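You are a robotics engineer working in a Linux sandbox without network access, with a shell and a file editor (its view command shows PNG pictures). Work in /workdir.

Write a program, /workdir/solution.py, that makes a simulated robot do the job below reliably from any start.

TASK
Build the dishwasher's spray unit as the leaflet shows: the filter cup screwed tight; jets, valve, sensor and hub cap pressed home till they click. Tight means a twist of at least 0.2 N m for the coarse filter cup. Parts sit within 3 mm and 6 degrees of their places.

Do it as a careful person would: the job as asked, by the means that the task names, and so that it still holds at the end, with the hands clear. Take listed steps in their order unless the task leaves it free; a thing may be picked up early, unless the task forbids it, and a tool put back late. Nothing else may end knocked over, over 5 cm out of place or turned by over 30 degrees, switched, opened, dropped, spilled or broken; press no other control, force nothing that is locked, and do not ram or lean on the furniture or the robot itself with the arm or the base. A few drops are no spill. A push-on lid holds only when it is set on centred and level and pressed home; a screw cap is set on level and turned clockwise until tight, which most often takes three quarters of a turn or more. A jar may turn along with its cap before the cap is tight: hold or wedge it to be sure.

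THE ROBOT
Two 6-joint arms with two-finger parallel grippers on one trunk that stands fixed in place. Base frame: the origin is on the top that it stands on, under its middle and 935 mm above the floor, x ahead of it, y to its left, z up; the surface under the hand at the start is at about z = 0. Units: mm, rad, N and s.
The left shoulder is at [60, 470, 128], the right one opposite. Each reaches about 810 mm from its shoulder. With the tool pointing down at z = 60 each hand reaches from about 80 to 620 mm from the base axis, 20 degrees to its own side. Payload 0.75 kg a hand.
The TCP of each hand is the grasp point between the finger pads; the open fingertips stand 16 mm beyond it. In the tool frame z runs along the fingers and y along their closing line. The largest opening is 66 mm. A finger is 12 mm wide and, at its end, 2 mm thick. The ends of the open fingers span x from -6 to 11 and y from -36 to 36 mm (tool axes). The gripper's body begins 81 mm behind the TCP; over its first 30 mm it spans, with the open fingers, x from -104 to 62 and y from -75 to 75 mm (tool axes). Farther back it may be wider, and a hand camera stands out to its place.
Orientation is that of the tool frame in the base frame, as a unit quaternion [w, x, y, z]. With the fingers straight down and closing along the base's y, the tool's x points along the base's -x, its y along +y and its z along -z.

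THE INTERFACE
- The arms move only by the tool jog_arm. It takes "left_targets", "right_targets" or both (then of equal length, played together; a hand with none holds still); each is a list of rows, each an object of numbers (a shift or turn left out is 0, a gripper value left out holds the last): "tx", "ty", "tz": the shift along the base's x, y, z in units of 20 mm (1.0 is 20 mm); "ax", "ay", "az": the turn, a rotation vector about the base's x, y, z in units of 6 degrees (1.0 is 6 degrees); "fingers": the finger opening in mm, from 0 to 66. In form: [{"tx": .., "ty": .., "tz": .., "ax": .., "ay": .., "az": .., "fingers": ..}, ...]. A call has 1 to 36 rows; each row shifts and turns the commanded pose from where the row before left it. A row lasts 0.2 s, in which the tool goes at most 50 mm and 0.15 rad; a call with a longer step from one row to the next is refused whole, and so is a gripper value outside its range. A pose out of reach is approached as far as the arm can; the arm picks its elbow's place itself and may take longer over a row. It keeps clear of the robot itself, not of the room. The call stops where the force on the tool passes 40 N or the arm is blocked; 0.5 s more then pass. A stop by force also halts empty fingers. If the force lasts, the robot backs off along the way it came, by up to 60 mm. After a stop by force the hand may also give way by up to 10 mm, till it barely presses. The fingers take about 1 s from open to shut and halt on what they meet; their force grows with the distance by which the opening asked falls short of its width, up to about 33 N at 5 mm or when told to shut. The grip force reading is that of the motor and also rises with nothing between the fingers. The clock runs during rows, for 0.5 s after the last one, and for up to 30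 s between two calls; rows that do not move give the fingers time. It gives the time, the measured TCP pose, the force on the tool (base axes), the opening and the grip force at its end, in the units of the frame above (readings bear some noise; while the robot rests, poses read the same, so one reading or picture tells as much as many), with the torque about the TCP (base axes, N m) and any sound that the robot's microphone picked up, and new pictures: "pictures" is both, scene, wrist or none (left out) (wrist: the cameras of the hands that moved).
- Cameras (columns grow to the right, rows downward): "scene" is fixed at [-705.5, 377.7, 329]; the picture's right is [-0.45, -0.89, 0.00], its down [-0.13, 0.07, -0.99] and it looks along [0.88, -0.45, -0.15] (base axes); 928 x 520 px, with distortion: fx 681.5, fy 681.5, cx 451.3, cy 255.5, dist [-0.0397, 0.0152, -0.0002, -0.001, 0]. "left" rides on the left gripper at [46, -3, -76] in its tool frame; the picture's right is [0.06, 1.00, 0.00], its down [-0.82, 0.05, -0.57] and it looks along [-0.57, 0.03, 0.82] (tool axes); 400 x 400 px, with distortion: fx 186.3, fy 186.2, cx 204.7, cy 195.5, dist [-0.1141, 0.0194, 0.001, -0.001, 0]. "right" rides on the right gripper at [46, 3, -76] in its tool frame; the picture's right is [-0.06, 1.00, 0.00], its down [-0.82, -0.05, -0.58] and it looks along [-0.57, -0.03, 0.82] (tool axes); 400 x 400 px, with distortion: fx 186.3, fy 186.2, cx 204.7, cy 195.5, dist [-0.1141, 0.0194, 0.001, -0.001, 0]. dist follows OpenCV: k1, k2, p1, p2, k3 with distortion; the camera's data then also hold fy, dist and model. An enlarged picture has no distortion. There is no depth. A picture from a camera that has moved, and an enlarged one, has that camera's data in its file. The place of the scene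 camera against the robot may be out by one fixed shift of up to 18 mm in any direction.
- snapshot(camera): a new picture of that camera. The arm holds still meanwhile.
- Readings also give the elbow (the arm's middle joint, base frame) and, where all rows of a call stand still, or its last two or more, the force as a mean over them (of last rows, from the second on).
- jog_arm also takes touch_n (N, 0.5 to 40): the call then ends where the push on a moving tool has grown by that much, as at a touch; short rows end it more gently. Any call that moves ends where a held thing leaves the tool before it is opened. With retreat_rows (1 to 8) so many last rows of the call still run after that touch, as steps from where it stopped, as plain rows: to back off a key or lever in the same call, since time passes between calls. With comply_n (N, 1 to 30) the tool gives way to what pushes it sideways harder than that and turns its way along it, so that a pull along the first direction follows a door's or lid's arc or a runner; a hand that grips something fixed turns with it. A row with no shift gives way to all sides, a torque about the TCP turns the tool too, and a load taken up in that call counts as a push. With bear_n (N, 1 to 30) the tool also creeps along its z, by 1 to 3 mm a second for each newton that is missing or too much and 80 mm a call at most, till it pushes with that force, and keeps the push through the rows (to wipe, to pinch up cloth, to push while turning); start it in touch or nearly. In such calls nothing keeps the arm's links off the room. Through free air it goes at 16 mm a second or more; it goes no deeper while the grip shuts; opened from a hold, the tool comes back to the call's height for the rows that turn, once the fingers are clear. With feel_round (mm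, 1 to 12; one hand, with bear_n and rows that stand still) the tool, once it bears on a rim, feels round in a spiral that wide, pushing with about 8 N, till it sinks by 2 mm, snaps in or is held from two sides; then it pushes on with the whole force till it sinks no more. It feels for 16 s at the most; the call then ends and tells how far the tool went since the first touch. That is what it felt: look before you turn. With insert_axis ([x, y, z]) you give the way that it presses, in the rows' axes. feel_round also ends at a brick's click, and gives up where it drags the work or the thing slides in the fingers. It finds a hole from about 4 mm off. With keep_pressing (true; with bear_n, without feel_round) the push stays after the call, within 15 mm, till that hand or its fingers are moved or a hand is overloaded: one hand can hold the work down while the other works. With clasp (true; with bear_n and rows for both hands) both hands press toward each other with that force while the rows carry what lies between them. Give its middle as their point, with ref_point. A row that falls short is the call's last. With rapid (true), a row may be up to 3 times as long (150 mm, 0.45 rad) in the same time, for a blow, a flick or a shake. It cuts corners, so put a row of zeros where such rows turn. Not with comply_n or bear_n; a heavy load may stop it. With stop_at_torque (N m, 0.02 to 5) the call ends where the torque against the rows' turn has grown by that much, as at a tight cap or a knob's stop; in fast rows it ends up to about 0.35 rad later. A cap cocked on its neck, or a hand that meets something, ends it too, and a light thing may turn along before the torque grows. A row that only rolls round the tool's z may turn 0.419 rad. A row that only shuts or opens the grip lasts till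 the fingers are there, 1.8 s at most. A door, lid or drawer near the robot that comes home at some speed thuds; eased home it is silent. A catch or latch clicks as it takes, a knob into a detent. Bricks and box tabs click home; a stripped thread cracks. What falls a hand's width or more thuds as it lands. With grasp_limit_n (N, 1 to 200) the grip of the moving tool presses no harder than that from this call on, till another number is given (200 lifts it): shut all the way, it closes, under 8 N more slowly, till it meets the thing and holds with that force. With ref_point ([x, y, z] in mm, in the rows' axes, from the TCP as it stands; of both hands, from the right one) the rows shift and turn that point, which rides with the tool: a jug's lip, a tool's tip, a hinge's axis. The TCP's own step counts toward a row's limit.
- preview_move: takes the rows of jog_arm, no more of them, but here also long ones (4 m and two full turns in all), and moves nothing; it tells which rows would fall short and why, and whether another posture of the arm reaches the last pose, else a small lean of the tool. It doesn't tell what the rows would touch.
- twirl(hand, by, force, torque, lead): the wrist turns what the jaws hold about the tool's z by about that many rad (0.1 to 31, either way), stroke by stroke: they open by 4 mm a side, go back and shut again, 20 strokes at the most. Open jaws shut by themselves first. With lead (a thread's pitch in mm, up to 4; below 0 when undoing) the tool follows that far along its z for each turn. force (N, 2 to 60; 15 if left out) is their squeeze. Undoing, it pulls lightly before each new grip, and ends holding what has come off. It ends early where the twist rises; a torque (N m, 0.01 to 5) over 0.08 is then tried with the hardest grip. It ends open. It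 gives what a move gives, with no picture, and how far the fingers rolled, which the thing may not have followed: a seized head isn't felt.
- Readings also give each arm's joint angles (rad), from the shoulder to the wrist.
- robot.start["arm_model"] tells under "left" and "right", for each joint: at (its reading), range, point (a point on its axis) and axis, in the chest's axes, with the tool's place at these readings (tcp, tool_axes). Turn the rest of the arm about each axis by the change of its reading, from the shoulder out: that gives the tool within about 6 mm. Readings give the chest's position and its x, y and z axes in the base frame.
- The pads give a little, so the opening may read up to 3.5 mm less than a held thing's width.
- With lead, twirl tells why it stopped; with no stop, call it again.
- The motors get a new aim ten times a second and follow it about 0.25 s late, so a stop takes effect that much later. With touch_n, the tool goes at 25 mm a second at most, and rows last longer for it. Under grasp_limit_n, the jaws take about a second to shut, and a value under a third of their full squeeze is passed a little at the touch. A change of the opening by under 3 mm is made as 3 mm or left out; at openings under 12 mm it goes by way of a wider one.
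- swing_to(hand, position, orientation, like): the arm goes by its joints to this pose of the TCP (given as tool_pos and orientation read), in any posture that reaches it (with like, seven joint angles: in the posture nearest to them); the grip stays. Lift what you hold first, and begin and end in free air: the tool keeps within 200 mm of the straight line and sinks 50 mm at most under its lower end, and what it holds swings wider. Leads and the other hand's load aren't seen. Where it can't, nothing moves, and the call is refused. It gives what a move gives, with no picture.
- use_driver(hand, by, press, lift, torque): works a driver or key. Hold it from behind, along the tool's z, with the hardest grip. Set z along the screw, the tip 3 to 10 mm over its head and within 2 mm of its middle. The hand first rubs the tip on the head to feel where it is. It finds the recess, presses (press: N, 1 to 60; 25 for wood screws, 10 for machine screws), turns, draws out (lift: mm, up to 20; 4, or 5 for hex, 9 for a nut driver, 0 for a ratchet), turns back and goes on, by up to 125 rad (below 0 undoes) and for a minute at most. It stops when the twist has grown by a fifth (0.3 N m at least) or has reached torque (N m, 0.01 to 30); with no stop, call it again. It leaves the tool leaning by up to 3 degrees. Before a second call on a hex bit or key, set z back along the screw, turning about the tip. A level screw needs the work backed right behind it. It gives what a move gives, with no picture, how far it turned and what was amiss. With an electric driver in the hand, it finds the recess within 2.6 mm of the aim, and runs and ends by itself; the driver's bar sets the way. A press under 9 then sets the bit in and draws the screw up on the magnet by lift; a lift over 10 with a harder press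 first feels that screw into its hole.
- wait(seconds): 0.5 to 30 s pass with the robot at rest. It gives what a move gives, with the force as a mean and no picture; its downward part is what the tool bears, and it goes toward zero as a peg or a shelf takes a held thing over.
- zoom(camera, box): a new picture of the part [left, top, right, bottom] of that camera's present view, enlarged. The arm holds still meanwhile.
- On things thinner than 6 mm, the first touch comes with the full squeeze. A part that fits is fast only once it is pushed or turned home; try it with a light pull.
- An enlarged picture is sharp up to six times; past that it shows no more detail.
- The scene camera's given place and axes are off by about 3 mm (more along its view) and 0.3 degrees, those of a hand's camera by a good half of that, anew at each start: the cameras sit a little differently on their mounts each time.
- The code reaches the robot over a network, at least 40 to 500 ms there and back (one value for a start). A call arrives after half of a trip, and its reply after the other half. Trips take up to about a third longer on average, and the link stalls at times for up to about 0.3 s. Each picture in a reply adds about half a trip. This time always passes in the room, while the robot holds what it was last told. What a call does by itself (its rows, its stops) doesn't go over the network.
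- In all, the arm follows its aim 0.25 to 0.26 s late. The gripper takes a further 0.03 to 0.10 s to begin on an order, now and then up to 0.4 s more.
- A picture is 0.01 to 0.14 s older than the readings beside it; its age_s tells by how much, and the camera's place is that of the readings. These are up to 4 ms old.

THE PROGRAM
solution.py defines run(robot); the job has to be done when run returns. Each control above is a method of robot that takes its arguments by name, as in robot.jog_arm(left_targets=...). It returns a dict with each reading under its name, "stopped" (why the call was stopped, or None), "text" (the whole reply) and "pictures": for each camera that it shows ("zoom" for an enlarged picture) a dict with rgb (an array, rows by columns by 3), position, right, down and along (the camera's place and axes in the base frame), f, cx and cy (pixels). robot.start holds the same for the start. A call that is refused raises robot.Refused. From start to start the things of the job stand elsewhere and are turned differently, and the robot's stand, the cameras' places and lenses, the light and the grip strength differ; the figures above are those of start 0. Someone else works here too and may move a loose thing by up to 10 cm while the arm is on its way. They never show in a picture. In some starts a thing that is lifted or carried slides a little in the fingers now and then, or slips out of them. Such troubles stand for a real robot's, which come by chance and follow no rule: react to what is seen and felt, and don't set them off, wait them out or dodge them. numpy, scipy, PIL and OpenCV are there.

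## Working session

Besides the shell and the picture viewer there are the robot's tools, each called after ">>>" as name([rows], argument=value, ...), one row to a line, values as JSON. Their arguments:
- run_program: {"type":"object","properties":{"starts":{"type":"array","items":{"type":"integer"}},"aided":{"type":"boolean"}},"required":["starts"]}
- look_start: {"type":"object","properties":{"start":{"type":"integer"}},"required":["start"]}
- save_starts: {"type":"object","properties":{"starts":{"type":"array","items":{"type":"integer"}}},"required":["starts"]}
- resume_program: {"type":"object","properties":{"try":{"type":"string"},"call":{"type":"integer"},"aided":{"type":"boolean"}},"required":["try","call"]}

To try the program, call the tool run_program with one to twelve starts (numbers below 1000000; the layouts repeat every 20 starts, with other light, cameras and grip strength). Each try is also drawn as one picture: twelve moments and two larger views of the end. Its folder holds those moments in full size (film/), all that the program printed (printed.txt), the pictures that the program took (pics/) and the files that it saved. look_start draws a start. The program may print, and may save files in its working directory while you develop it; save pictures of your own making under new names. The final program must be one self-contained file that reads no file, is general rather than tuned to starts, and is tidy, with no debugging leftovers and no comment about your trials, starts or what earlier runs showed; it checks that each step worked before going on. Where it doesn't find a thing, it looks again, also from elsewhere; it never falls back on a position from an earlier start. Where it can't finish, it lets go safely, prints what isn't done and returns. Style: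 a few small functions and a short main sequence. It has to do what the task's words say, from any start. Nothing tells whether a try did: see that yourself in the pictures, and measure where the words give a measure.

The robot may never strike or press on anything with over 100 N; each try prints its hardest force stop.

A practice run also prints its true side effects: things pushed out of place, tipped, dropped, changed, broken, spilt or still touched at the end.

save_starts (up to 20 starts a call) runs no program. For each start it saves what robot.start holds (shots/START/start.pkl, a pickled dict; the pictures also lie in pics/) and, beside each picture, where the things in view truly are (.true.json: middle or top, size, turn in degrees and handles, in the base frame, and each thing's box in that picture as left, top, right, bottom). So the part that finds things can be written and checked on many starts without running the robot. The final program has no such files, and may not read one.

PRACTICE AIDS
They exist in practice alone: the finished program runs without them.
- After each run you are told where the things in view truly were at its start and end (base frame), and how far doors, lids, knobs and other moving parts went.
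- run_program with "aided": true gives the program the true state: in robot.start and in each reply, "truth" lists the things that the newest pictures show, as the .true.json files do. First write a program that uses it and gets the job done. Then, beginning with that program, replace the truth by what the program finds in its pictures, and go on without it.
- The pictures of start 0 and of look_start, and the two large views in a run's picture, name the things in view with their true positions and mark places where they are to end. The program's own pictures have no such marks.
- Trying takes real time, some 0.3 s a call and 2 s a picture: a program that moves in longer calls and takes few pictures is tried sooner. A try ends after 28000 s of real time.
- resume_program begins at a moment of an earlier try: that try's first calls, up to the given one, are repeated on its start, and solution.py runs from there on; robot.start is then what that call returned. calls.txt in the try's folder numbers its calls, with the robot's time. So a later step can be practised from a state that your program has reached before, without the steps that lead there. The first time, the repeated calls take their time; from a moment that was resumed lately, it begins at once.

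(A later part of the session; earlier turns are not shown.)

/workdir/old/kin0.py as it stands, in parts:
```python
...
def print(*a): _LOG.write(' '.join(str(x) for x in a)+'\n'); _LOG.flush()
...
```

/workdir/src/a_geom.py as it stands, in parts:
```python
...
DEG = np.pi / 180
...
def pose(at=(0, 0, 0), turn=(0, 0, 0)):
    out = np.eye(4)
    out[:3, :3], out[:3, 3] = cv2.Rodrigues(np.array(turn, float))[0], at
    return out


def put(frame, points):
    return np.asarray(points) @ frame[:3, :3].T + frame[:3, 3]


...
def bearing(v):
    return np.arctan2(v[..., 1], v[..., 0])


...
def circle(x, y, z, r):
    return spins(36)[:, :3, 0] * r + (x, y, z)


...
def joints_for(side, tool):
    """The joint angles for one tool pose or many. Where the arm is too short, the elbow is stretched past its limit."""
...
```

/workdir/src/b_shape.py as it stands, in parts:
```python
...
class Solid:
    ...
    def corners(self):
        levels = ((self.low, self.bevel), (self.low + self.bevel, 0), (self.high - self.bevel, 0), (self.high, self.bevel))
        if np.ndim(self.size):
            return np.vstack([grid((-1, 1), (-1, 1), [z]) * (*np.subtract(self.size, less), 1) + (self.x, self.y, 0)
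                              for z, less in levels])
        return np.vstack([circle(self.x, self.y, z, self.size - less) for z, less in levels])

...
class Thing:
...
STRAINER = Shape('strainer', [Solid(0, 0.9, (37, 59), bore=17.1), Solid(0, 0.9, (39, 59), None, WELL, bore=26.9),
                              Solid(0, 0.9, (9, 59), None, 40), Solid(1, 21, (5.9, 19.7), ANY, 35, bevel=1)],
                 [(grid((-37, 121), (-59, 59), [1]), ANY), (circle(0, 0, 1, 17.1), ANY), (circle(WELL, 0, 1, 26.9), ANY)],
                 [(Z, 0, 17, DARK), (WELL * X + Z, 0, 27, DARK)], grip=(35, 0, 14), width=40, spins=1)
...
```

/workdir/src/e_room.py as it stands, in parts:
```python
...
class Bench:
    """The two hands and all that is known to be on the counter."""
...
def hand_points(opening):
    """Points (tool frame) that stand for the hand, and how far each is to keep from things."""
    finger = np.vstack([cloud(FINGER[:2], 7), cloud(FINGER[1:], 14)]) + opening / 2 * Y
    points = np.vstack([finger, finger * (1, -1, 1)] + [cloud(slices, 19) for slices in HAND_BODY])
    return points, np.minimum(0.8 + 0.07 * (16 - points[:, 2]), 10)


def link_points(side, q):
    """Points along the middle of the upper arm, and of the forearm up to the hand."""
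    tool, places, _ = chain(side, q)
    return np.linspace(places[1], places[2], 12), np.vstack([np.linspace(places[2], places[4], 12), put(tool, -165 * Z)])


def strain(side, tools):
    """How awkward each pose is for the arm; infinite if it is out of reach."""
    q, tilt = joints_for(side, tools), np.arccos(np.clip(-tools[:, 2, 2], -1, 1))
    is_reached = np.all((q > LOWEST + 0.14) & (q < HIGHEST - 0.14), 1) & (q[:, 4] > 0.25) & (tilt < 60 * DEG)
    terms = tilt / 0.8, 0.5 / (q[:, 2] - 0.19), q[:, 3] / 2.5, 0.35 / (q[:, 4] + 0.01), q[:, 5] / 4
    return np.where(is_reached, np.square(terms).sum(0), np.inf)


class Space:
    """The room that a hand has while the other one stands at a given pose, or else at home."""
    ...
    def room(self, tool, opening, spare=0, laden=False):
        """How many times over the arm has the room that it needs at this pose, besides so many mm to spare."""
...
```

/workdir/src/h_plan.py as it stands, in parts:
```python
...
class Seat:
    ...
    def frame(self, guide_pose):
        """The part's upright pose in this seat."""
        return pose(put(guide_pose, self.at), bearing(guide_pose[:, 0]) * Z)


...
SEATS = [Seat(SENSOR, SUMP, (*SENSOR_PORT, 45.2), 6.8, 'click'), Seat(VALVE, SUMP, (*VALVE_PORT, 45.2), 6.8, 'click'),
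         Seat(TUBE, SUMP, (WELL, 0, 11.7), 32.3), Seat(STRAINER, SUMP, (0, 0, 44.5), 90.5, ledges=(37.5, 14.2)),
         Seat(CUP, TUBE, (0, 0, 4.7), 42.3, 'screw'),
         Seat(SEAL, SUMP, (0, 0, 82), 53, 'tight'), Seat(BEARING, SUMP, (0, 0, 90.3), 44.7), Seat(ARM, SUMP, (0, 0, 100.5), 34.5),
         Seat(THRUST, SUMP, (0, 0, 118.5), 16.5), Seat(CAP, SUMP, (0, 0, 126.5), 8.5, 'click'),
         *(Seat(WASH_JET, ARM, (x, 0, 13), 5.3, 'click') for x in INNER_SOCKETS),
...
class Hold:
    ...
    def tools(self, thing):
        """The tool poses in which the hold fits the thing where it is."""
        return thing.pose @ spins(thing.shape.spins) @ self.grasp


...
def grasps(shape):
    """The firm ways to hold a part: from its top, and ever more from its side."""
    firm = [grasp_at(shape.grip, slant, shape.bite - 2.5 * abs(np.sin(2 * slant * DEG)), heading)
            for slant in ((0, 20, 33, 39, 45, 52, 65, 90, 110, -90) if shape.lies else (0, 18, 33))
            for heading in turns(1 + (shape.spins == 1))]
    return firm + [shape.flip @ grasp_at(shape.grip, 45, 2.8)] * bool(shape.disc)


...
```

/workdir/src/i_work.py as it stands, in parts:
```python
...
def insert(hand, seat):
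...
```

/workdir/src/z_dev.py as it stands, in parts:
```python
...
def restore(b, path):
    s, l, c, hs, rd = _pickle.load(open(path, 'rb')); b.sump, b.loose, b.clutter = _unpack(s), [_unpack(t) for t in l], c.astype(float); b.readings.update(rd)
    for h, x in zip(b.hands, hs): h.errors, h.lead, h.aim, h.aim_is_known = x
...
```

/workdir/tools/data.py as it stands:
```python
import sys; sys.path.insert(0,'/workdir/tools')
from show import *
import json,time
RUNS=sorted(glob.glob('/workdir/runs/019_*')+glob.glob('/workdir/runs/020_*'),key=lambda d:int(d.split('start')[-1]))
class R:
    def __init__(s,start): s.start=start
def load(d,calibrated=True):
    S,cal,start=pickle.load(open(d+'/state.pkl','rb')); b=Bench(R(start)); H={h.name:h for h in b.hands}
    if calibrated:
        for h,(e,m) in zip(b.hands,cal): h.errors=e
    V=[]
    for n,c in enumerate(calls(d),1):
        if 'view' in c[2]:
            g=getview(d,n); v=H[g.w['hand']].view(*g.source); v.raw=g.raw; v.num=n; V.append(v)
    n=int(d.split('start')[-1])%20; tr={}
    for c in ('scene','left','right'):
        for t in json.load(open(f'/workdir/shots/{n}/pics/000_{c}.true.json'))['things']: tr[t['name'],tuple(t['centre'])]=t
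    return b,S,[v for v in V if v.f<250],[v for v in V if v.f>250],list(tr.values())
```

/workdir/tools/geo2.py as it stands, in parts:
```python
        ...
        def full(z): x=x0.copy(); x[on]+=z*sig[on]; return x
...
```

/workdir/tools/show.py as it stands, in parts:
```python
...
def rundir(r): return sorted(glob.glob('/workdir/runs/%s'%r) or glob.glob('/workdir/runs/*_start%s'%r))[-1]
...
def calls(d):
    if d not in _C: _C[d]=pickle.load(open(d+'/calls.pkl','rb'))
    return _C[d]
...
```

```bash
cd /workdir && cat src/i_work.py src/j_main.py src/z_dev.py; cat build.sh lg
```

```text
# ---------------------------------------------------------------- taking and fitting the parts

def easiest_tool(hand, tools, opening, part, seat=None):
    tool, _ = space_at(hand, seat, part)[0].easiest(tools, opening, RISE + (seat.mouth if seat else 0))
    if tool is None:
        raise Trouble('no room for the hand at the %s' % part.shape.name)
    return tool


def holds(hand, width):
    return -5 < hand.opening - width < 1.5


def pick(hold, part):
    """Looks closely at the part and lifts it, unless it turns out to lie otherwise than planned for."""
    hand, shape, expected = hold.hand, part.shape, part.pose
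    tool = easiest_tool(hand, hold.tools(part), shape.gape(hold.grasp), part)
    travel(hand, up(tool, RISE), shape.gape(hold.grasp, 20))
    seen = examine(hand, part)
    if norm(part.at - expected[:3, 3]) > 5 or part.axis @ expected[:3, 2] < 0.99:
        return
    tool = seen @ inv(expected) @ tool
    hand.settle(up(tool, 16), 1.2, 2, fingers=shape.gape(hold.grasp))
    hand.settle(tool, 0.7, 3, stride=8)
    log('at grasp', g6(tool, hand.tool))
    hand.grip(0, grasp_limit_n=shape.squeeze)
    log('grip', hand.opening, hand.readings[hand.name + '_gripper_force'])
    if not holds(hand, shape.span(hold.grasp)):
        raise Trouble('the fingers missed the %s' % shape.name)
    hand.held, hand.grasp, hand.picked_at = part, hold.grasp, tool @ inv(hold.grasp)
    hand.glide(up(tool, RISE), 12)
    check_grasp(hand)


def let_go(hand):
    opening, hand.held = hand.held.shape.gape(hand.grasp) if hand.held else min(hand.opening + 10, 66), None
    hand.grip(opening)
    hand.glide(up(hand.tool, 25), 10)


def set_down(hand, place):
    part = hand.held
    hand.settle(up(place @ hand.grasp, 5), 1, 2, stride=10)
    hand.glide(up(place @ hand.grasp, -0.7), 2)
    log('set down', g6(place, part.pose))
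    let_go(hand)
    part.floor = 0
    part.pose = part.rested()


def prop(hand, seat):
    """Sets the shut fingers on the spray arm's other end, so that a push on this seat can't lever the cap off."""
    arm = hand.bench.fitted(ARM)
    spot, (tool, _) = prop_spot(arm, seat), prop_pose(hand, seat)
    expected = put(arm.pose, spot)
    travel(hand, up(tool, RISE), 30)
    tool = moved(tool, (put(sight_guide(hand, ARM, spot), spot) - expected) * (1, 1, 0))
    hand.grip(0, grasp_limit_n=200)
    hand.settle(tool, 0.8, 3, stride=10)
    hand.glide(up(tool, -10), 3)
    log('prop', hand.name, g6(up(tool, -10), hand.tool))


def go_to_work(hand, tool, seat, opening=None):
    is_propped = seat and seat.guide is ARM
    if is_propped:
        prop(hand.other, seat)
    travel(hand, tool, opening, alone=not is_propped)


def push(pushes):
    """Has each hand of these (hand, tool pose, newtons) push down from that pose, all at once."""
    targets = {}
    for hand, tool, force in pushes:
        q = hand.joints_at(tool)
        targets[hand.name + '_targets'] = hand.rows(np.linspace(hand.aim, hand.aim_for(q, 0) + hand.load(q, -force * Z), 4)[1:])
    hand.call('jog_arm', **targets)


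def press(hand, seat, goal, most):
    """Pushes toward the goal ever harder, till it clicks or sinks no more under that force. Tells whether it clicked."""
    bench, propped, force = hand.bench, hand.other.tool, 3
    bench.heard = bench.heard.replace('snap', '')

    def push_with(newtons):
        pushes = [(hand, up(goal, hand.above(goal)), newtons)]
        push(pushes + [(hand.other, propped, newtons * abs(seat.at[0]) / END_SOCKETS[1])] * (seat.guide is ARM))

    while force <= most and 'snap' not in bench.heard and hand.above(goal) > -3.5:
        height = hand.above(goal)
        push_with(force)
        log('  push', force, g6(goal, hand.tool), hand.readings[hand.name + '_ft_force'], g6(propped, hand.other.tool)[:3], hand.readings[hand.other.name + '_ft_force'])
        force += 3 * (hand.above(goal) > height - 2)
    push_with(0)
    return 'snap' in bench.heard


def lower(hand, goal, height, depth):
    """Eases the tool this far past a height above the goal at which it may catch. Tells whether it got by."""
    hand.settle(up(goal, height + 3.5), stride=12)
    log('above', g6(up(goal, height + 3.5), hand.tool))
    hand.glide(up(goal, height - depth), 2.2)
    log('  lower', float(height - depth), g6(goal, hand.tool), hand.readings[hand.name + '_ft_force'])
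    return hand.above(goal) < height - depth / 2


def seat_in_sight(hand, seat):
    """The held part's pose in the seat, as the hand sees it, turned as little as may be."""
    guide = sight_guide(hand, seat.guide, np.add(seat.at, seat.mouth * Z))
    frames = seat.frame(guide) @ spins(seat.shape.spins if seat.shape.spins <= 2 else 720)
    return frames[np.argmax(frames[:, :3, 1] @ hand.held.pose[:3, 1])]


def enters(hand, seat, place):
    """Tries to put the held part into that place. Tells whether it went in far enough to be let go."""
    part, goal = hand.held, place @ hand.grasp
    if seat.fit in ('click', 'tight'):
        lower(hand, goal, seat.mouth, 3)
        part.is_home = press(hand, seat, goal, 33 if seat.fit == 'click' else 9)
        return part.is_home or (check_grasp(hand) and norm(seat_in_sight(hand, seat)[:3, 3] - part.at) < seat.mouth - 1.5)
    if not all(lower(hand, goal, height, 7) for height in (seat.mouth, *seat.ledges)):
        return False
    hand.glide(goal, 5)
    log('  down', g6(goal, hand.tool), hand.readings[hand.name + '_ft_force'])
    part.is_home = seat.fit == 'loose'
    return hand.above(goal) < 7


def insert(hand, seat):
    bench, part = hand.bench, hand.held
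    for nudge in np.vstack([0 * Z, 0 * Z, circle(0, 0, 0, 1.2)[::9]]):
        place = seat_in_sight(hand, seat)
        if enters(hand, seat, moved(place, nudge)):
            guide = bench.fitted(seat.guide)
            bench.loose.remove(part)
            guide.bears.append(part)
            part.seat = seat
            let_go(hand)
            part.pose = seat.frame(guide.pose)
            log('FITTED', part.shape.name, part.is_home, after(hand, part))
            return
        hand.glide(up(place @ hand.grasp, seat.mouth + RISE), 9)
        check_grasp(hand)
    raise Trouble('the %s does not go in' % part.shape.name)


def first_plan(bench, parts, goals):
    """A plan for the part in hand, or else for the nearest of these that has any. Returns the part, too."""
    for hand in bench.hands:
        if hand.held:
            return hand.held, plan(bench, hand.held, [Hold(hand, hand.grasp)], goals)
    trouble = Trouble('the %s is not to be found' % goals[0].shape.name)
    for part in sorted(parts, key=lambda part: (not any(part.discs), norm(part.at - bench.sump.at))):
        is_unsure = part.shape.disc and part.is_lying and not any(part.discs)
        try:
            steps_ahead = plan(bench, part, [part] + [Thing(part.shape, part.pose @ part.shape.flip)] * bool(is_unsure), goals)
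        except Trouble as reason:
            trouble = reason
            continue
        part.pose = steps_ahead[0].pose
        return part, steps_ahead
    raise trouble


def bring(bench, parts, goals):
    """Takes one of the parts to one of the goals, setting it down and taking it anew wherever that is needed."""
    for _ in range(20):
        part, (first, second, *_) = first_plan(bench, parts, goals)
        parts = [part]
        if isinstance(second, Hold):
            pick(second, part)
            continue
        hand, seat = first.hand, second.seat
        tool = easiest_tool(hand, first.tools(second), part.shape.gape(first.grasp), part, seat)
        go_to_work(hand, up(tool, RISE + (seat.mouth if seat else 0)), seat)
        if check_grasp(hand):
            insert(hand, seat) if seat else set_down(hand, tool @ inv(first.grasp))
            if second in goals:
                return
    raise Trouble('the %s does not get to its place' % part.shape.name)


def install(bench, seats):
    bring(bench, [part for part in bench.loose if part.shape is seats[0].shape],
          [Thing(seat.shape, seat.frame(bench.fitted(seat.guide).pose), seat=seat) for seat in seats])


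def clear_away(bench):
    """Moves those loose parts into the open that the spray arm would shut in."""
    for part in [part for part in bench.loose if part.shape is not ARM and not stays_in_reach(bench, part, part)]:
        clutter = cKDTree(np.vstack([bench.clutter] + [fixture.points for fixture in FIXTURES]))
        bring(bench, [part], [place for place in resting_places(bench, part)
                              if norm(place.at - bench.sump.at) > 260 and clutter.query(place.at)[0] > 150])


def press_home(bench, part):
    """Presses a part that sticks in its seat home with the fingertips, set apart so that it can't tip."""
    seat, is_tight = part.seat, part.seat.fit == 'tight'
    opening, spot = part.shape.width * (0.8 if is_tight else 0.45), np.add(seat.at, part.shape.height * Z)
    expected, options = put(bench.fitted(seat.guide).pose, spot), []
    for hand in bench.hands:
        space, help_cost = space_at(hand, seat, part)
        for lean in (0, 18, 33):
            goal, cost = space.easiest(touches(expected, [lean]), opening, RISE + seat.mouth)
            options.append((cost + help_cost + lean, hand, goal))
    cost, hand, goal = min(options, key=lambda option: option[0])
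    if cost == np.inf:
        raise Trouble('no room to press the %s' % part.shape.name)
    go_to_work(hand, up(goal, RISE + seat.mouth), seat, 40)
    goal = moved(goal, put(sight_guide(hand, seat.guide, np.add(seat.at, seat.mouth * Z)), spot) - expected)
    hand.grip(opening, grasp_limit_n=200)
    lower(hand, goal, seat.mouth, 4)
    clicked = press(hand, seat, goal, 24 if is_tight else 36)
    height = hand.above(goal)
    hand.glide(up(goal, seat.mouth + 20), 9)
    part.is_home = clicked or abs(height) < 2.5
    log('PRESSED', part.shape.name, clicked, height, hand.opening, after(hand, part))
    if not part.is_home:
        if height < 0:
            bench.fitted(seat.guide).bears.remove(part)
        raise Trouble('the %s is not home' % part.shape.name)


def take_to_turn(bench, part, angle, squeeze):
    """Grips a fitted part from above, so that the wrist can turn it by that angle. Returns the hand."""
    seat, grasp, options = part.seat, grasps(part.shape)[0], []
    for hand in bench.hands:
        space = Space(hand, without=[part])
        for tool in Hold(hand, grasp).tools(part):
            sweep = np.array([rolled(tool, turn) for turn in steps(0, angle, 0.3)])
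            cost = strain(hand.side, sweep).max()
            if cost < np.inf and abs(np.diff(joints_for(hand.side, sweep)[:, 5])).max() < 1:
                options += [(cost, hand, tool)] * all(space.room(stop, part.shape.gape(grasp)) > 1 for stop in sweep)
    if not options:
        raise Trouble('no room to turn the %s' % part.shape.name)
    _, hand, tool = min(options, key=lambda option: option[0])
    expected = part.at
    travel(hand, up(tool, RISE + 10), part.shape.gape(grasp))
    sight_guide(hand, SUMP, (0, 0, DECK))
    tool = moved(tool, measure(hand.look(part.points), part, (2, 2, 2, 0.005, 0.005, 0), 5)[:3, 3] - expected)
    hand.settle(up(tool, 16), 1, 2)
    hand.settle(tool, 0.6, 3, stride=6)
    hand.grip(0, grasp_limit_n=squeeze)
    log('turn grip', hand.opening, g6(tool, hand.tool), tool[2, 3])
    if not holds(hand, part.shape.width):
        raise Trouble('the fingers missed the %s' % part.shape.name)
    return hand


def rolled(tool, angle):
    """The tool turned anticlockwise about the upright line through its fingertips."""
    tip = put(tool, PINCH)
    return pose(tip, angle * Z) @ pose(-tip) @ tool


def screw_tight(bench, cup, stroke=-3.9, pitch=4.0):
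    """Turns the cup clockwise by its flange till the twist has grown well past what counts as tight."""
    free_twists = []
    for _ in range(5):
        hand = take_to_turn(bench, cup, stroke, 24)
        start = hand.tool
        for angles in np.linspace(0, stroke, 66)[1:].reshape(-1, 5):
            hand.jog([hand.aim_for(hand.joints_at(up(rolled(start, angle), angle * pitch / (2 * np.pi))), 0) for angle in angles])
            twist = hand.readings[hand.name + '_moment'][2]
            log('  turn', float(angles[-1]), hand.readings[hand.name + '_moment'], hand.readings[hand.name + '_ft_force'], g6(start, hand.tool)[2], 'lag %.4f' % (hand.aim[5] - hand.joints[5]))
            cup.is_home = len(free_twists) > 0 and twist > np.median(free_twists) + 0.27
            if cup.is_home:
                break
            free_twists.append(min(twist, 0.2))
        cup.pose = up(cup.pose, hand.tool[2, 3] - start[2, 3])
        let_go(hand)
        if cup.is_home:
            log('TIGHT', after(hand, cup))
            return
    raise Trouble('the filter cup does not get tight')


def straighten_arm(bench):
    """Turns the spray arm back along the sump if it has swung round on its hub."""
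    arm = bench.fitted(ARM)
    for _ in range(4):
        hand = min(bench.hands, key=lambda hand: norm(arm.at - shoulder(hand.side)))
        travel(hand, easiest_tool(hand, touches(arm.at + 90 * Z), 66, arm), 66)
        sight_guide(hand, SUMP, (0, 0, DECK))
        sight_guide(hand, ARM, (0, 0, 0))
        angle = (gap(arm.pose, bench.sump.pose)[5] + np.pi / 2) % np.pi - np.pi / 2
        log('arm angle', angle / DEG)
        if abs(angle) < 2.5 * DEG:
            return
        hand = take_to_turn(bench, arm, angle, 8)
        hand.glide(rolled(hand.tool, angle))
        let_go(hand)
        arm.move_to(moved(arm.pose, np.r_[0, 0, 0, angle * Z]))
    raise Trouble('the spray arm does not lie along the sump')


# ---------------------------------------------------------------- the job

def free_hands(bench):
    """Puts back what a hand still holds, and takes both hands out of the way."""
    for hand in bench.hands:
        if hand.held and not holds(hand, hand.held.shape.span(hand.grasp)):
            bench.loose.remove(hand.held)
            hand.held = None
        if not hand.held and hand.opening > 5:
            hand.grip(min(hand.opening + 10, 66))
    for hand in sorted(bench.hands, key=lambda hand: hand.opening < 5):
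        park(hand)
    for hand in bench.hands:
        if hand.held:
            travel(hand, up(hand.picked_at @ hand.grasp, RISE))
            set_down(hand, hand.picked_at)
            park(hand)


def advance(bench):
    """Takes the next step of the leaflet. Tells whether the job is done."""
    unfastened, seats = [part for part in bench.sump.family() if not part.is_home], free_seats(bench)
    log('=== step', checkpoint(bench))
    if unfastened:
        (screw_tight if unfastened[0].seat.fit == 'screw' else press_home)(bench, unfastened[0])
    elif seats:
        if seats[0].shape is ARM:
            clear_away(bench)
        install(bench, [seat for seat in seats if seat.shape is seats[0].shape])
    else:
        straighten_arm(bench)
        free_hands(bench)
    return not (unfastened or seats)


def run(robot):
    bench, setbacks, headings = Bench(robot), 0, cycle((0, 0, 0.8, -0.8))
    for _ in range(80):
        try:
            if setbacks or not bench.sump:
                free_hands(bench)
                if any(map(bench.lacks, KIT)):
                    (search if bench.sump else survey)(bench, heading=next(headings))
            if advance(bench):
                print('The spray unit is built.')
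                return
            setbacks = 0
        except Trouble as trouble:
            setbacks += 1
            log('TROUBLE', trouble)
            if setbacks > 2:
                break
    print('Not done:', ', '.join(seat.shape.name for seat in free_seats(bench)))


# ================================================================ DEV ONLY
import os as _os, pickle as _pickle, time as _time, traceback as _tb
np.set_printoptions(precision=1, suppress=True, linewidth=200)
class _Dev:
    file = None; n = 0; clock = 0; calls = []
def log(*a):
    if _Dev.file is None: _Dev.file = open('log.txt', 'w')
    _Dev.file.write('%4d %6.1f ' % (_Dev.n, _Dev.clock) + ' '.join('%.2f' % x if isinstance(x, float) else str(x) for x in a) + '\n'); _Dev.file.flush()
def g6(a, b): return gap(a, b) * np.repeat((1, 1 / DEG), 3)
class _Spy:
    def __init__(s, robot): s.robot, s.start, s.Refused, s.last = robot, robot.start, robot.Refused, dict(robot.start)
    def __getattr__(s, name):
        def f(**kw):
            try: r = getattr(s.robot, name)(**kw)
            except s.Refused as e:
                log('REFUSED', name, e); raise
            _Dev.n += 1; s.last.update(r); _Dev.clock = s.last['clock']
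            odd = [l for l in r['text'].split('\n') if not l.startswith(('left', 'right', 'clock', 'chest', 'taken')) and 'times; it has' not in l]
            if odd or r['stopped']: log('   *', name, r['stopped'] or '', ' | '.join(odd)[:400])
            _Dev.calls.append((name, kw, {k: v for k, v in r.items() if k not in ('pictures', 'text')}))
            return r
        return f
_look = Hand.look
def _look2(self, *a, **k):
    v = _look(self, *a, **k); v.n = _Dev.n; p, q, op = v.source
    _Dev.calls[-1][2]['view'] = dict(pic={k: x for k, x in p.items() if k != 'rgb'}, camera=v.camera, tool=v.tool, q=q, op=op, hand=self.name, fits=[])
    cv2.imwrite('v%04d.png' % v.n, p['rgb'][..., ::-1]); return v
Hand.look = _look2
_glide = Hand.glide
def _glide2(self, target, *a, **k):
    b = self.joints; lead = self.lead.copy(); r = _glide(self, target, *a, **k)
    _Dev.calls[-1][2]['glide'] = dict(hand=self.name, before=b, want=self.joints_at(target), got=self.joints, lead=lead, miss=g6(target, self.tool), caller=_tb.extract_stack()[-2].name); return r
Hand.glide = _glide2
_fit = fit
def fit(view, thing, doubt, search=0.0, others=()):
    F = _fit(view, thing, doubt, search, others)
    if hasattr(view, 'n'): _Dev.calls[view.n - 1][2]['view']['fits'].append((thing.shape.name, thing.pose, doubt, search, F.pose, F.score, F.count, [(o.shape.name, o.pose) for o in others]))
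    return F
def tell(chain):
    return ' > '.join('%s%d' % (n.hand.name[0].upper() + 'e' * int(abs(n.grasp[2, 1]) > .5), round(np.arccos(-np.clip(n.grasp[2, 2], -1, 1)) / DEG)) if isinstance(n, Hold) else
                      'seat%d' % n.seat.at[0] if n.seat else '(%d,%d,%s)' % (*n.middle[:2], '%d' % (bearing(n.axis) / DEG) if n.is_lying else 'up') for n in chain)
def crop(view, top):
    s = int(26 * view.scale(top)); cv2.imwrite('d%04d.png' % _Dev.n, cv2.resize(cv2.getRectSubPix(np.ascontiguousarray(view.source[0]['rgb'][..., ::-1]), (s, s), tuple(map(float, view.pixels(top)))), (96, 96), interpolation=cv2.INTER_AREA)); return ''
def after(hand, part):
    b = hand.bench; guide = b.fitted(part.seat.guide); v = hand.look(np.vstack([part.points + o for o in circle(0, 0, 0, 8)[::9]]))
    G = fit(v, guide, (1.5, 1.5, 1, .002, .002, .002), 3, [t for t in b.things if t is not guide]); P = part.seat.frame(G.pose); P = max(P @ spins(part.shape.spins), key=lambda f: f[:3, 0] @ part.pose[:3, 0])
    F = max(fit(v, Thing(part.shape, moved(P, np.r_[0, 0, 0, x, y, 0])), (.4, .4, .6, .1, .1, .001) if part.shape.disc else (1, 1, 2, .03, .03, .05), 0, [t for t in b.things if t is not part]) for x, y in ((0, 0), (.1, 0), (-.1, 0), (0, .1), (0, -.1))[:5 if part.shape.disc else 1])
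    return '%.2f %d %s guide %.2f %d %s' % (F.score, F.count, g6(P, F.pose), G.score, G.count, g6(guide.pose, G.pose)[:3])
def draw_map(b, V):
    im = cv2.cvtColor(np.clip(top_view(V, [], 10, LIGHT), 0, 255).astype(np.uint8), cv2.COLOR_GRAY2BGR); px = lambda p: ((p[:, :2] - COUNTER[0, 0, :2]) / CELL).round().astype(np.int32)
    u = px(b.clutter); im[u[:, 0], u[:, 1]] = np.c_[255 - b.clutter[:, 2] * .9, 0 * u[:, 0], b.clutter[:, 2] * .9]
    for p in b.things:
        for so in p.shape.solids: cv2.polylines(im, [cv2.convexHull(px(put(p.pose, so.corners()))[:, ::-1].copy())], True, (0, 255, 0))
    cv2.imwrite('map%04d.png' % _Dev.n, im[::-1, ::-1]); return [s.name for s in dict.fromkeys(KIT) if b.lacks(s)]
def _pack(t): return (t.shape.name, t.pose, t.floor, [_pack(x) for x in t.bears], t.seat and SEATS.index(t.seat) + 1, t.is_home, t.discs)
def _unpack(d): return Thing(next(s for s in KIT + [SUMP] if s.name == d[0]), d[1], d[2], [_unpack(x) for x in d[3]], SEATS[d[4] - 1] if d[4] else None, d[5], d[6])
def checkpoint(b):
    if not _os.path.exists('start.pkl'): _pickle.dump(b.hands[0].robot.start, open('start.pkl', 'wb'))
    _pickle.dump((_pack(b.sump), [_pack(t) for t in b.loose], np.float16(b.clutter), [(h.errors, h.lead, h.aim, h.aim_is_known) for h in b.hands], {k: v for k, v in b.readings.items() if k != 'pictures'}), open('s%04d.pkl' % _Dev.n, 'wb'))
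    return 'cpu %.0f' % _time.process_time()
def restore(b, path):
    s, l, c, hs, rd = _pickle.load(open(path, 'rb')); b.sump, b.loose, b.clutter = _unpack(s), [_unpack(t) for t in l], c.astype(float); b.readings.update(rd)
    for h, x in zip(b.hands, hs): h.errors, h.lead, h.aim, h.aim_is_known = x
_init = Bench.__init__
def _init2(self, robot):
    path = globals().get('RESUME')
    if path: robot.start = _pickle.load(open(_os.path.dirname(path) + '/start.pkl', 'rb')); _Dev.n = _Dev.n0 = int(path[-8:-4]); _Dev.calls += [('', {}, {})] * _Dev.n
    _init(self, robot)
    if path: restore(self, path)
Bench.__init__ = _init2
_run = run
def run(robot):
    t = _time.time()
    try: _run(_Spy(robot))
    except Exception:
        log('CRASH', _tb.format_exc())
    finally:
        log('END real %.0f cpu %.0f' % (_time.time() - t, _time.process_time())); _pickle.dump(_Dev.calls, open('calls.pkl', 'wb'))
# build.sh [checkpoint.pkl]
cd /workdir; (cat src/[a-w]_*.py; [ -n "$1" ] && echo "RESUME='$(realpath $1)'"; cat src/z_dev.py) > solution.py; python3 -m py_compile solution.py
#!/bin/bash
d=$(ls -d /workdir/runs/*$1* | tail -1); echo $d; cut -c1-${2:-200} $d/log.txt | tr -s ' '
```

```bash
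cd /workdir && ./lg 025_start1 220 | sed -n '/^ *717 /,$p' | grep -v "\.cand" | head -120
```

```text
 717 1424.5 FITTED wash jet True 0.94 92 [ 0. -0.1 -0.3 0.2 0.2 0. ] guide 0.50 93 [0.8 1.7 0. ]
 717 1424.5 === step cpu 101
 717 1424.5 plan drive jet 4.76 (299,54,159) > R52 > seat-155
 721 1442.1 see drive jet 0.02 131 [-0. 0.1 0. -0. 0. 0. ]
 721 1442.1 TROUBLE the drive jet is not where it was
 757 1499.6 found 2 []
 757 1499.6 === step cpu 107
 757 1499.6 plan drive jet 4.09 (258,103,159) > L39 > seat-155
 760 1509.4 see drive jet 0.75 126 [ 0. 0. -1. 0. 0. 0.]
 760 1509.4 disc drive jet [0.4] [] facing 0.87 
 760 1509.4 plan drive jet 11.28 (258,103,-21) > L90 > (335,270,-90) > L39 > seat-155
 762 1522.5 see drive jet 0.75 131 [-0. 0. -0.1 0. 0. -0. ]
 764 1527.0 at grasp [-0.1 0.6 0.1 0.1 -0. -0. ]
 765 1528.3 grip 12.50 33.00
 767 1530.7 see drive jet 0.72 79 [ 0.5 0.1 -0.4 -0. 0.2 -0.4]
 767 1530.7 in hand [-0.4 0.3 0.4 0.1 0.1 0.4]
 767 1530.7 plan drive jet 11.02 L90 > (335,270,-90) > L39 > seat-155
 769 1541.4 see drive jet 0.80 76 [-0.1 0.6 -0.6 -3. -0.1 0.3]
 769 1541.4 in hand [-0. -0.1 -0.9 -0. 3.9 -0.3]
 772 1548.4 set down [ 1.1 -0.6 1.3 -0.1 -0.4 0.1]
 774 1552.5 plan drive jet 3.74 (336,269,-89) > L39 > seat-155
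 776 1561.5 see drive jet 0.82 125 [-0. 0. -0.2 -0. -0. 0. ]
 776 1561.5 disc drive jet [3.] [0.4] facing 0.87 
 780 1569.2 at grasp [ 0.3 -0.5 1. -0. -0.1 -0.1]
 781 1570.5 grip 12.50 32.80
 783 1572.8 see drive jet 0.61 60 [-0.2 0.8 -1. -1.9 -0.1 0.3]
 783 1572.8 in hand [ 0.2 0.2 1.2 -0.2 1.9 -0.3]
 783 1572.8 disc drive jet [3. 1.9] [0.4] facing 0.98 
 783 1572.8 plan drive jet 1.85 L37 > seat-155
 786 1582.7 see spray arm 0.69 102 [ 1. -0.5 -0.8 0.3 -0.7 0.1]
 787 1582.7 close spray arm 0.83 158 [-0.3 -0. 0.9 -0. 0. 0.1]
 790 1590.7 prop right [ 0.4 0.5 1.6 0.2 -0. -0. ]
 792 1595.6 see drive jet 0.62 58 [ 0.1 -0.6 0.5 1. -0.2 -0.1]
 792 1595.6 in hand [ 0.8 -0. -0.1 0.1 -1. 0.2]
 792 1595.6 disc drive jet [3. 1.9 3. ] [0.4] facing 0.97 
 793 1595.6 see spray arm 0.84 30 [ 1.3 -0.6 -1.1 0.4 0.5 0.6]
 794 1595.6 close spray arm 0.98 39 [-0.6 0.3 0.2 -0. -0. 0. ]
 799 1605.9 above [-0.5 -0.1 -0.4 0.1 0. -0.2]
 800 1608.4 lower 2.30 [ 0.2 -0.1 1.4 -0.1 -0.1 0.1] [-0.4, 1.1, -1.4]
 801 1609.8 push 3 [-0.1 1.2 1. 0.3 -0.2 -0.1] [-3.2, 4.5, 0.8] [ 0.3 0.2 -0. ] [0.3, -1.2, 1.4]
 802 1611.1 push 6 [ 0. 1.3 0.9 0.3 -0.2 -0.1] [0.5, -1.8, 4.4] [ 0.2 -0.3 -0. ] [-0.1, -1.6, 1.3]
 803 1612.4 push 9 [ 0.2 1. 0.3 0.3 -0.2 -0. ] [-0.3, 0.5, 6.8] [ 0.2 0.1 -0.1] [0.8, -1.1, 7.1]
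 804 1613.8 push 12 [ 0.1 1. 0.7 0.2 -0. -0.1] [-0.7, 0.4, 10.7] [ 0.4 0.2 -0.7] [0.6, -0.2, 10.1]
 805 1615.1 push 15 [ 0.1 1.3 0.5 0.4 -0.1 -0.1] [2.9, -3.6, 15.8] [ 0.5 -0.1 -0.7] [0.6, -0.5, 13.0]
 806 1616.5 * jog_arm heard: snap
 806 1616.5 push 18 [ 0. 2.5 0.1 0.5 -0. -0.2] [-0.1, 0.2, 15.8] [ 0.3 -1.1 -1. ] [0.0, 0.1, 17.2]
 810 1621.7 FITTED drive jet True 0.76 92 [ 0.1 0.7 0.2 2.8 -0.5 0. ] guide 0.96 64 [ 1. 1.2 -0.5]
 810 1621.7 === step cpu 127
 810 1621.7 plan drive jet 12.26 (248,232,-59) > L90 > (290,270,-90) > L39 > seat155
 813 1645.1 see drive jet 0.73 135 [-0. -0. 0.5 0. 0. 0. ]
 817 1652.6 at grasp [-0.6 0.3 0.1 0.1 0.2 -0.2]
 818 1653.7 grip 12.50 32.90
 820 1656.3 see drive jet 0.67 71 [ 1.2 -1.7 0.2 1.2 0.8 0.2]
 820 1656.3 in hand [-2. 0.1 -0.2 0. 1.5 -0.2]
 820 1656.3 plan drive jet 12.04 L91 > (335,270,-90) > L39 > seat155
 822 1666.5 see drive jet 0.67 71 [-0. 0. -0. 0.1 0. -0.1]
 822 1666.5 in hand [ 0. -0. 0. 0. 0.1 0.1]
 824 1672.1 set down [ 0.3 -0.4 0.9 -0. -0.3 0.1]
 826 1675.5 plan drive jet 4.74 (335,269,-89) > L39 > seat155
 828 1684.6 see drive jet 0.72 126 [ 0. -0. -0.4 -0.1 0. 0. ]
 828 1684.6 disc drive jet [0.5] [] facing 0.87 
 828 1684.6 plan drive jet 4.93 (340,271,90) > L39 > seat155
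 831 1698.9 see drive jet 0.77 125 [-0. -0. 0.1 0.1 0. -0. ]
 831 1698.9 disc drive jet [3.8] [0.5] facing 0.89 
 833 1703.2 at grasp [-0. -0. 1. -0.4 0.1 0.3]
 834 1704.4 grip 12.50 32.50
 836 1706.7 see drive jet 0.66 61 [ 0.1 0.6 -0.7 3.2 -0.1 -0.2]
 836 1706.7 in hand [ 0.9 0.1 -0. 0.1 3.2 0.2]
 836 1706.7 disc drive jet [3.8 2.5] [0.5] facing 0.98 
 836 1706.7 plan drive jet 2.50 L36 > seat155
 839 1720.3 see spray arm 0.69 112 [ 0.2 0. -1.1 0.1 0.6 0.2]
 840 1720.3 close spray arm 0.81 110 [-0.5 -0.3 0.3 -0. -0. -0. ]
 843 1728.2 prop right [-0.4 -0.4 1.7 -0.1 0.1 -0.1]
 843 1728.2 TROUBLE no clear way for the left hand
 848 1748.1 set down [ 0.8 0.4 1.3 -0.3 -0.2 0. ]
 851 1757.9 === step cpu 150
 851 1757.9 plan drive jet 4.90 (342,269,90) > L39 > seat155
 853 1764.9 see drive jet 0.79 125 [ 0. -0. 0.2 0.1 0. 0. ]
 853 1764.9 disc drive jet [3.8 2.5 3.8] [0.5] facing 0.88 
 855 1769.2 at grasp [ 0.3 -0.2 0.9 0. -0.2 0.1]
 856 1770.5 grip 12.50 32.80
 858 1772.8 see drive jet 0.65 59 [ 0.2 0.4 -1. 2.3 -0.1 -0.1]
 858 1772.8 in hand [1.1 0.2 0.3 0. 2.3 0.2]
 858 1772.8 disc drive jet [3.8 2.5 3.8 2.8] [0.5] facing 0.98 
 858 1772.8 plan drive jet 2.56 L37 > seat155
 861 1786.4 see spray arm 0.64 110 [-0. -0.5 -1.2 0. 0.6 0.1]
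 862 1786.4 close spray arm 0.81 110 [-0.5 -0.4 0.2 -0. -0. -0. ]
 866 1795.4 prop right [-0.6 -1. -0.3 -0.1 0.2 -0.3]
 866 1795.4 TROUBLE no clear way for the left hand
 871 1815.6 set down [ 1.4 -0.1 0.7 -0.2 -0.2 0.3]
 874 1825.3 === step cpu 153
 874 1825.3 plan drive jet 4.89 (346,267,90) > L39 > seat155
 876 1832.1 see drive jet 0.79 125 [-0. 0. 0.6 0.1 0. -0. ]
 876 1832.1 disc drive jet [3.8 2.5 3.8 2.8 3.7] [0.5] facing 0.87 
 880 1839.6 at grasp [ 1.1 -0.5 0.6 -0.1 -0.2 0.1]
 881 1841.0 grip 12.50 33.00
 883 1843.3 see drive jet 0.64 59 [ 0.2 0.4 -1. 2.5 -0.2 -0.2]
 883 1843.3 in hand [1.1 0.2 0.3 0. 2.5 0.3]
 883 1843.3 disc drive jet [3.8 2.5 3.8 2.8 3.7 2.7] [0.5] facing 0.98 
 883 1843.3 plan drive jet 2.53 L37 > seat155
 886 1856.8 see spray arm 0.59 108 [ 0. -0.3 -0.8 -0.1 0.5 -0. ]
 887 1856.8 close spray arm 0.78 111 [-0.7 -0.4 -0.1 -0. 0. -0.1]
 891 1866.3 prop right [ 0.1 -0. 0.2 0.1 0. -0.3]
 891 1866.3 TROUBLE no clear way for the left hand
 891 1866.3 END real 1932 cpu 155
```

```bash
cd /workdir && cat tools/show.py tools/dry.py; ls runs/025_start2 | grep -v "^v0" | head -40
```

```text
"""show.py RUN n n ... : montage of logged views with their fits -> tmp/a.png"""
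import sys,glob,pickle
sys.path.insert(0,'/workdir/tools'); from mont import mont
for f in sorted(glob.glob('/workdir/src/[a-w]_*.py')): exec(compile(open(f).read(),f,'exec'))
np.set_printoptions(precision=2,suppress=True,linewidth=200)
SH={s.name:s for s in list(globals().values()) if isinstance(s,Shape)}
def rundir(r): return sorted(glob.glob('/workdir/runs/%s'%r) or glob.glob('/workdir/runs/*_start%s'%r))[-1]
_C={}
def calls(d):
    if d not in _C: _C[d]=pickle.load(open(d+'/calls.pkl','rb'))
    return _C[d]
def getview(d,n):
    w=calls(d)[n-1][2]['view']; p=dict(w['pic']); p['rgb']=cv2.imread(d+'/v%04d.png'%n)[...,::-1]
    v=View(p,w['camera'],[put(w['tool'],b) for b in finger_blinds(w['op'])]); v.tool=w['tool']; v.w=w; v.raw=p['rgb']; v.source=(p,w['q'],w['op']); return v
def draw(view,things,k=1,others=()):
    im=cv2.resize(np.ascontiguousarray(view.raw[...,::-1]),None,fx=k,fy=k,interpolation=cv2.INTER_CUBIC)
    for t in things:
        P,N,_=edges(view,t,others)
        for u in (view.pixels(put(t.pose,P))+.5)*k-.5: cv2.circle(im,tuple((u*16).round().astype(int).tolist()),8,(255,0,255),-1,cv2.LINE_AA,4)
    return im
if __name__=='__main__':
    ims=[];lab=[];k=1
    for a in sys.argv[1:]:
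        if a.startswith('k='): k=float(a[2:]); continue
        if a.endswith(':'): d=rundir(a[:-1]); continue
        lo,hi=(a.split('-')*2)[:2]
        for n in range(int(lo),min(int(hi),len(calls(d)))+1):
            if 'view' not in calls(d)[n-1][2]: continue
            v=getview(d,n); best={}
            for f in v.w['fits']:
                key=(f[0],tuple((f[4][:3,3]/40).round()))
                if key not in best or f[5]>=best[key][5]-.02 or f is v.w['fits'][-1]: best[key]=f
            ims.append(draw(v,[Thing(SH[f[0]],f[4]) for f in best.values() if f[5]>.3 or len(best)<4],k,[Thing(SH[a],b) for f in v.w['fits'][-1:] for a,b in f[7]])); lab.append('%s:%d '%(d.split('start')[-1],n)+' '.join('%.2f'%f[5] for f in list(best.values())[:5]))
    cv2.imwrite('/workdir/tmp/a.png',mont(ims,min(len(ims),int(4.01/k)),labels=lab))
"""plans the whole job on the surveyed layouts, with random tops"""
import sys; sys.path.insert(0,'/workdir/tools')
import show
L=[]; show.log=lambda *a: L.append(a)
from data import *
src=open('/workdir/src/z_dev.py').read(); exec(src[src.index('def tell'):src.index('def crop')],show.__dict__)
rng=np.random.default_rng(0)
for d in [r for r in RUNS if len(sys.argv)<2 or r.split('start')[-1] in sys.argv[1:]]:
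    S,cal,start=pickle.load(open(d+'/state.pkl','rb')); b=Bench(R(start)); b.sump=Thing(SUMP,S); P,b.clutter=pickle.load(open(d+'/parts.pkl','rb'))
    b.loose=[Thing(SH[n],Thing(SH[n],p).rested()) for n,p in P]; print(d[-7:],S[:2,3].round(),round(bearing(S[:,0])/DEG))
    for p in b.loose:
        if p.shape.disc and p.is_lying:
            if rng.random()<.5: p.reverse()
            p.discs=((3,),())
    skip=[]
    while (seats:=[s for s in free_seats(b) if s not in skip]):
        seats=[s for s in seats if s.shape is seats[0].shape]; t=time.time()
        if seats[0].shape is ARM:
            for part in [part for part in b.loose if part.shape is not ARM and not stays_in_reach(b, part, part)]:
                clutter = cKDTree(b.clutter)
                try: _,ch=first_plan(b,[part],[place for place in resting_places(b, part) if norm(place.at - b.sump.at) > 260 and clutter.query(place.at)[0] > 150]); part.pose=ch[-1].pose; print('   away',L[-1])
                except Trouble as e: print('   away !!!',e,part.middle)
        try: part,ch=first_plan(b,[p for p in b.loose if p.shape is seats[0].shape],[Thing(s.shape,s.frame(b.fitted(s.guide).pose),seat=s) for s in seats]); seat=ch[-1].seat; msg='%.1f %s'%L[-1][2:]
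        except Trouble as e:
            seat=seats[0]; part=next((p for p in b.loose if p.shape is seat.shape),Thing(seat.shape,pose())); msg='!!! %s %s'%(e,part.middle); ch=[0]*9
            f=lambda c:'-' if c==np.inf else '%d'%min(9,c)
            for g in [part]+[Thing(s.shape,s.frame(b.fitted(s.guide).pose),seat=s) for s in seats]:
                msg+='\n        %s '%(g.seat and g.seat.at[0],)
                for h in b.hands:
                    sp,c=space_at(h,g.seat,part); msg+=' [%s]'%f(c)+''.join(f(sp.easiest(Hold(h,G).tools(g),part.shape.gape(G),30+(g.seat.mouth if g.seat else 0))[1]) for G in grasps(part.shape))
        if len(ch)>3 or L[-1][2]>6.5: print('  ',part.shape.name,msg,'%.0fs'%(time.time()-t),flush=True)
        if part in b.loose: b.loose.remove(part)
        g=b.fitted(seat.guide); g.bears.append(part); part.seat=seat; part.pose=seat.frame(g.pose)
calls.pkl
calls.txt
d0075.png
d0093.png
d0101.png
d0103.png
d0121.png
d0127.png
d0129.png
film
film.png
log.txt
map0072.png
map0207.png
map0243.png
pics
printed.txt
s0072.pkl
s0118.pkl
s0147.pkl
s0171.pkl
s0207.pkl
s0243.pkl
solution.py
start.pkl
```

```bash
cd /workdir && cat > tools/cp.py <<'EOF'
"""load(run, n) -> Bench restored from a checkpoint, offline"""
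import sys,time; sys.path.insert(0,'/workdir/tools')
import show
from show import *
L=[]; show.log=lambda *a: L.append(a)
src=open('/workdir/src/z_dev.py').read()
exec('import pickle as _pickle\n'+src[src.index('def g6'):src.index('class _Spy')]+src[src.index('def tell'):src.index('def crop')]+src[src.index('def _pack'):src.index('def checkpoint')]+src[src.index('def restore'):src.index('_init = ')],show.__dict__)
from show import *
class R:
    class Refused(Exception): pass
    def __init__(s,start): s.start=start
def load(run,n=None):
    d=rundir(run); b=Bench(R(pickle.load(open(d+'/start.pkl','rb')))); f=sorted(glob.glob(d+'/s0*.pkl')+glob.glob(d+'/s1*.pkl'))
    f=[x for x in f if n is None or int(x[-8:-4])<=n][-1]; show.restore(b,f); b.d=d; return b
def at_call(b,n):
    for c in calls(b.d)[:n]: b.readings.update({k:v for k,v in c[2].items() if k.startswith(('left','right'))})
def plot(b,tools=(),out='/workdir/tmp/a.png',k=1.0):
    W=int(1300*k);H=int(800*k); im=np.full((H,W,3),255,np.uint8); px=lambda p:np.c_[(600-p[:,1])*k,(750-p[:,0])*k].round().astype(np.int32)
    for p,u in zip(b.clutter,px(b.clutter)): cv2.circle(im,tuple(u.tolist()),2,(int(255-p[2]*.9),150,int(p[2]*.9)),-1)
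    for t in b.things:
        for so in t.shape.solids: cv2.polylines(im,[cv2.convexHull(px(put(t.pose,so.corners())))],True,(0,130,0))
    for h,T in tools:
        for u in px(put(T,hand_points(20)[0])): cv2.circle(im,tuple(u.tolist()),1,(0,0,255) if h.side>0 else (255,0,0),-1)
        for seg in link_points(h.side,joints_for(h.side,T)): cv2.polylines(im,[px(seg)],False,(0,0,0),2)
    cv2.imwrite(out,im)
EOF
python3 - <<'EOF'
import sys; sys.path.insert(0,'tools')
from cp import *
b=load('025_start2',171)
st=[p for p in b.loose if p.shape is STRAINER][0]
print(st.at,bearing(st.pose[:,0])/DEG,b.sump.at,bearing(b.sump.pose[:,0])/DEG)
seat=SEATS[3]; g=Thing(STRAINER,seat.frame(b.sump.pose),seat=seat)
for pl in st,g:
  for h in b.hands:
    sp=Space(h,without=[st])
    print(h.name,[('%.1f/%.1f/%.1f'%(strain(h.side,Hold(h,G).tools(pl))[0],strain(h.side,pose((30+(90 if pl is g else 0))*Z)@Hold(h,G).tools(pl))[0],sp.room(Hold(h,G).tools(pl)[0],51))) for G in grasps(STRAINER)])
plot(b,k=.7)
EOF
```

```text
[ 395.86 -383.21    0.38] -90.74584846855747 [278.38 -91.02   0.  ] -134.76083702250014
left ['inf/inf/-2.3', 'inf/inf/-2.2', 'inf/inf/-3.1', 'inf/inf/-2.0', 'inf/inf/-1.8', 'inf/inf/-1.6']
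right ['0.4/0.4/-2.3', '0.3/0.3/-2.2', '0.5/0.5/-3.1', '0.4/0.4/-2.0', '0.8/0.8/-1.8', '0.8/0.8/-1.6']
left ['inf/inf/1.1', 'inf/inf/1.3', 'inf/inf/2.9', '10.2/inf/0.2', 'inf/inf/3.8', '1.7/inf/0.6']
right ['0.7/0.7/1.1', '0.2/0.2/1.3', '0.9/0.8/2.9', '0.4/0.4/0.2', '1.7/1.2/3.8', '0.8/inf/0.6']
```

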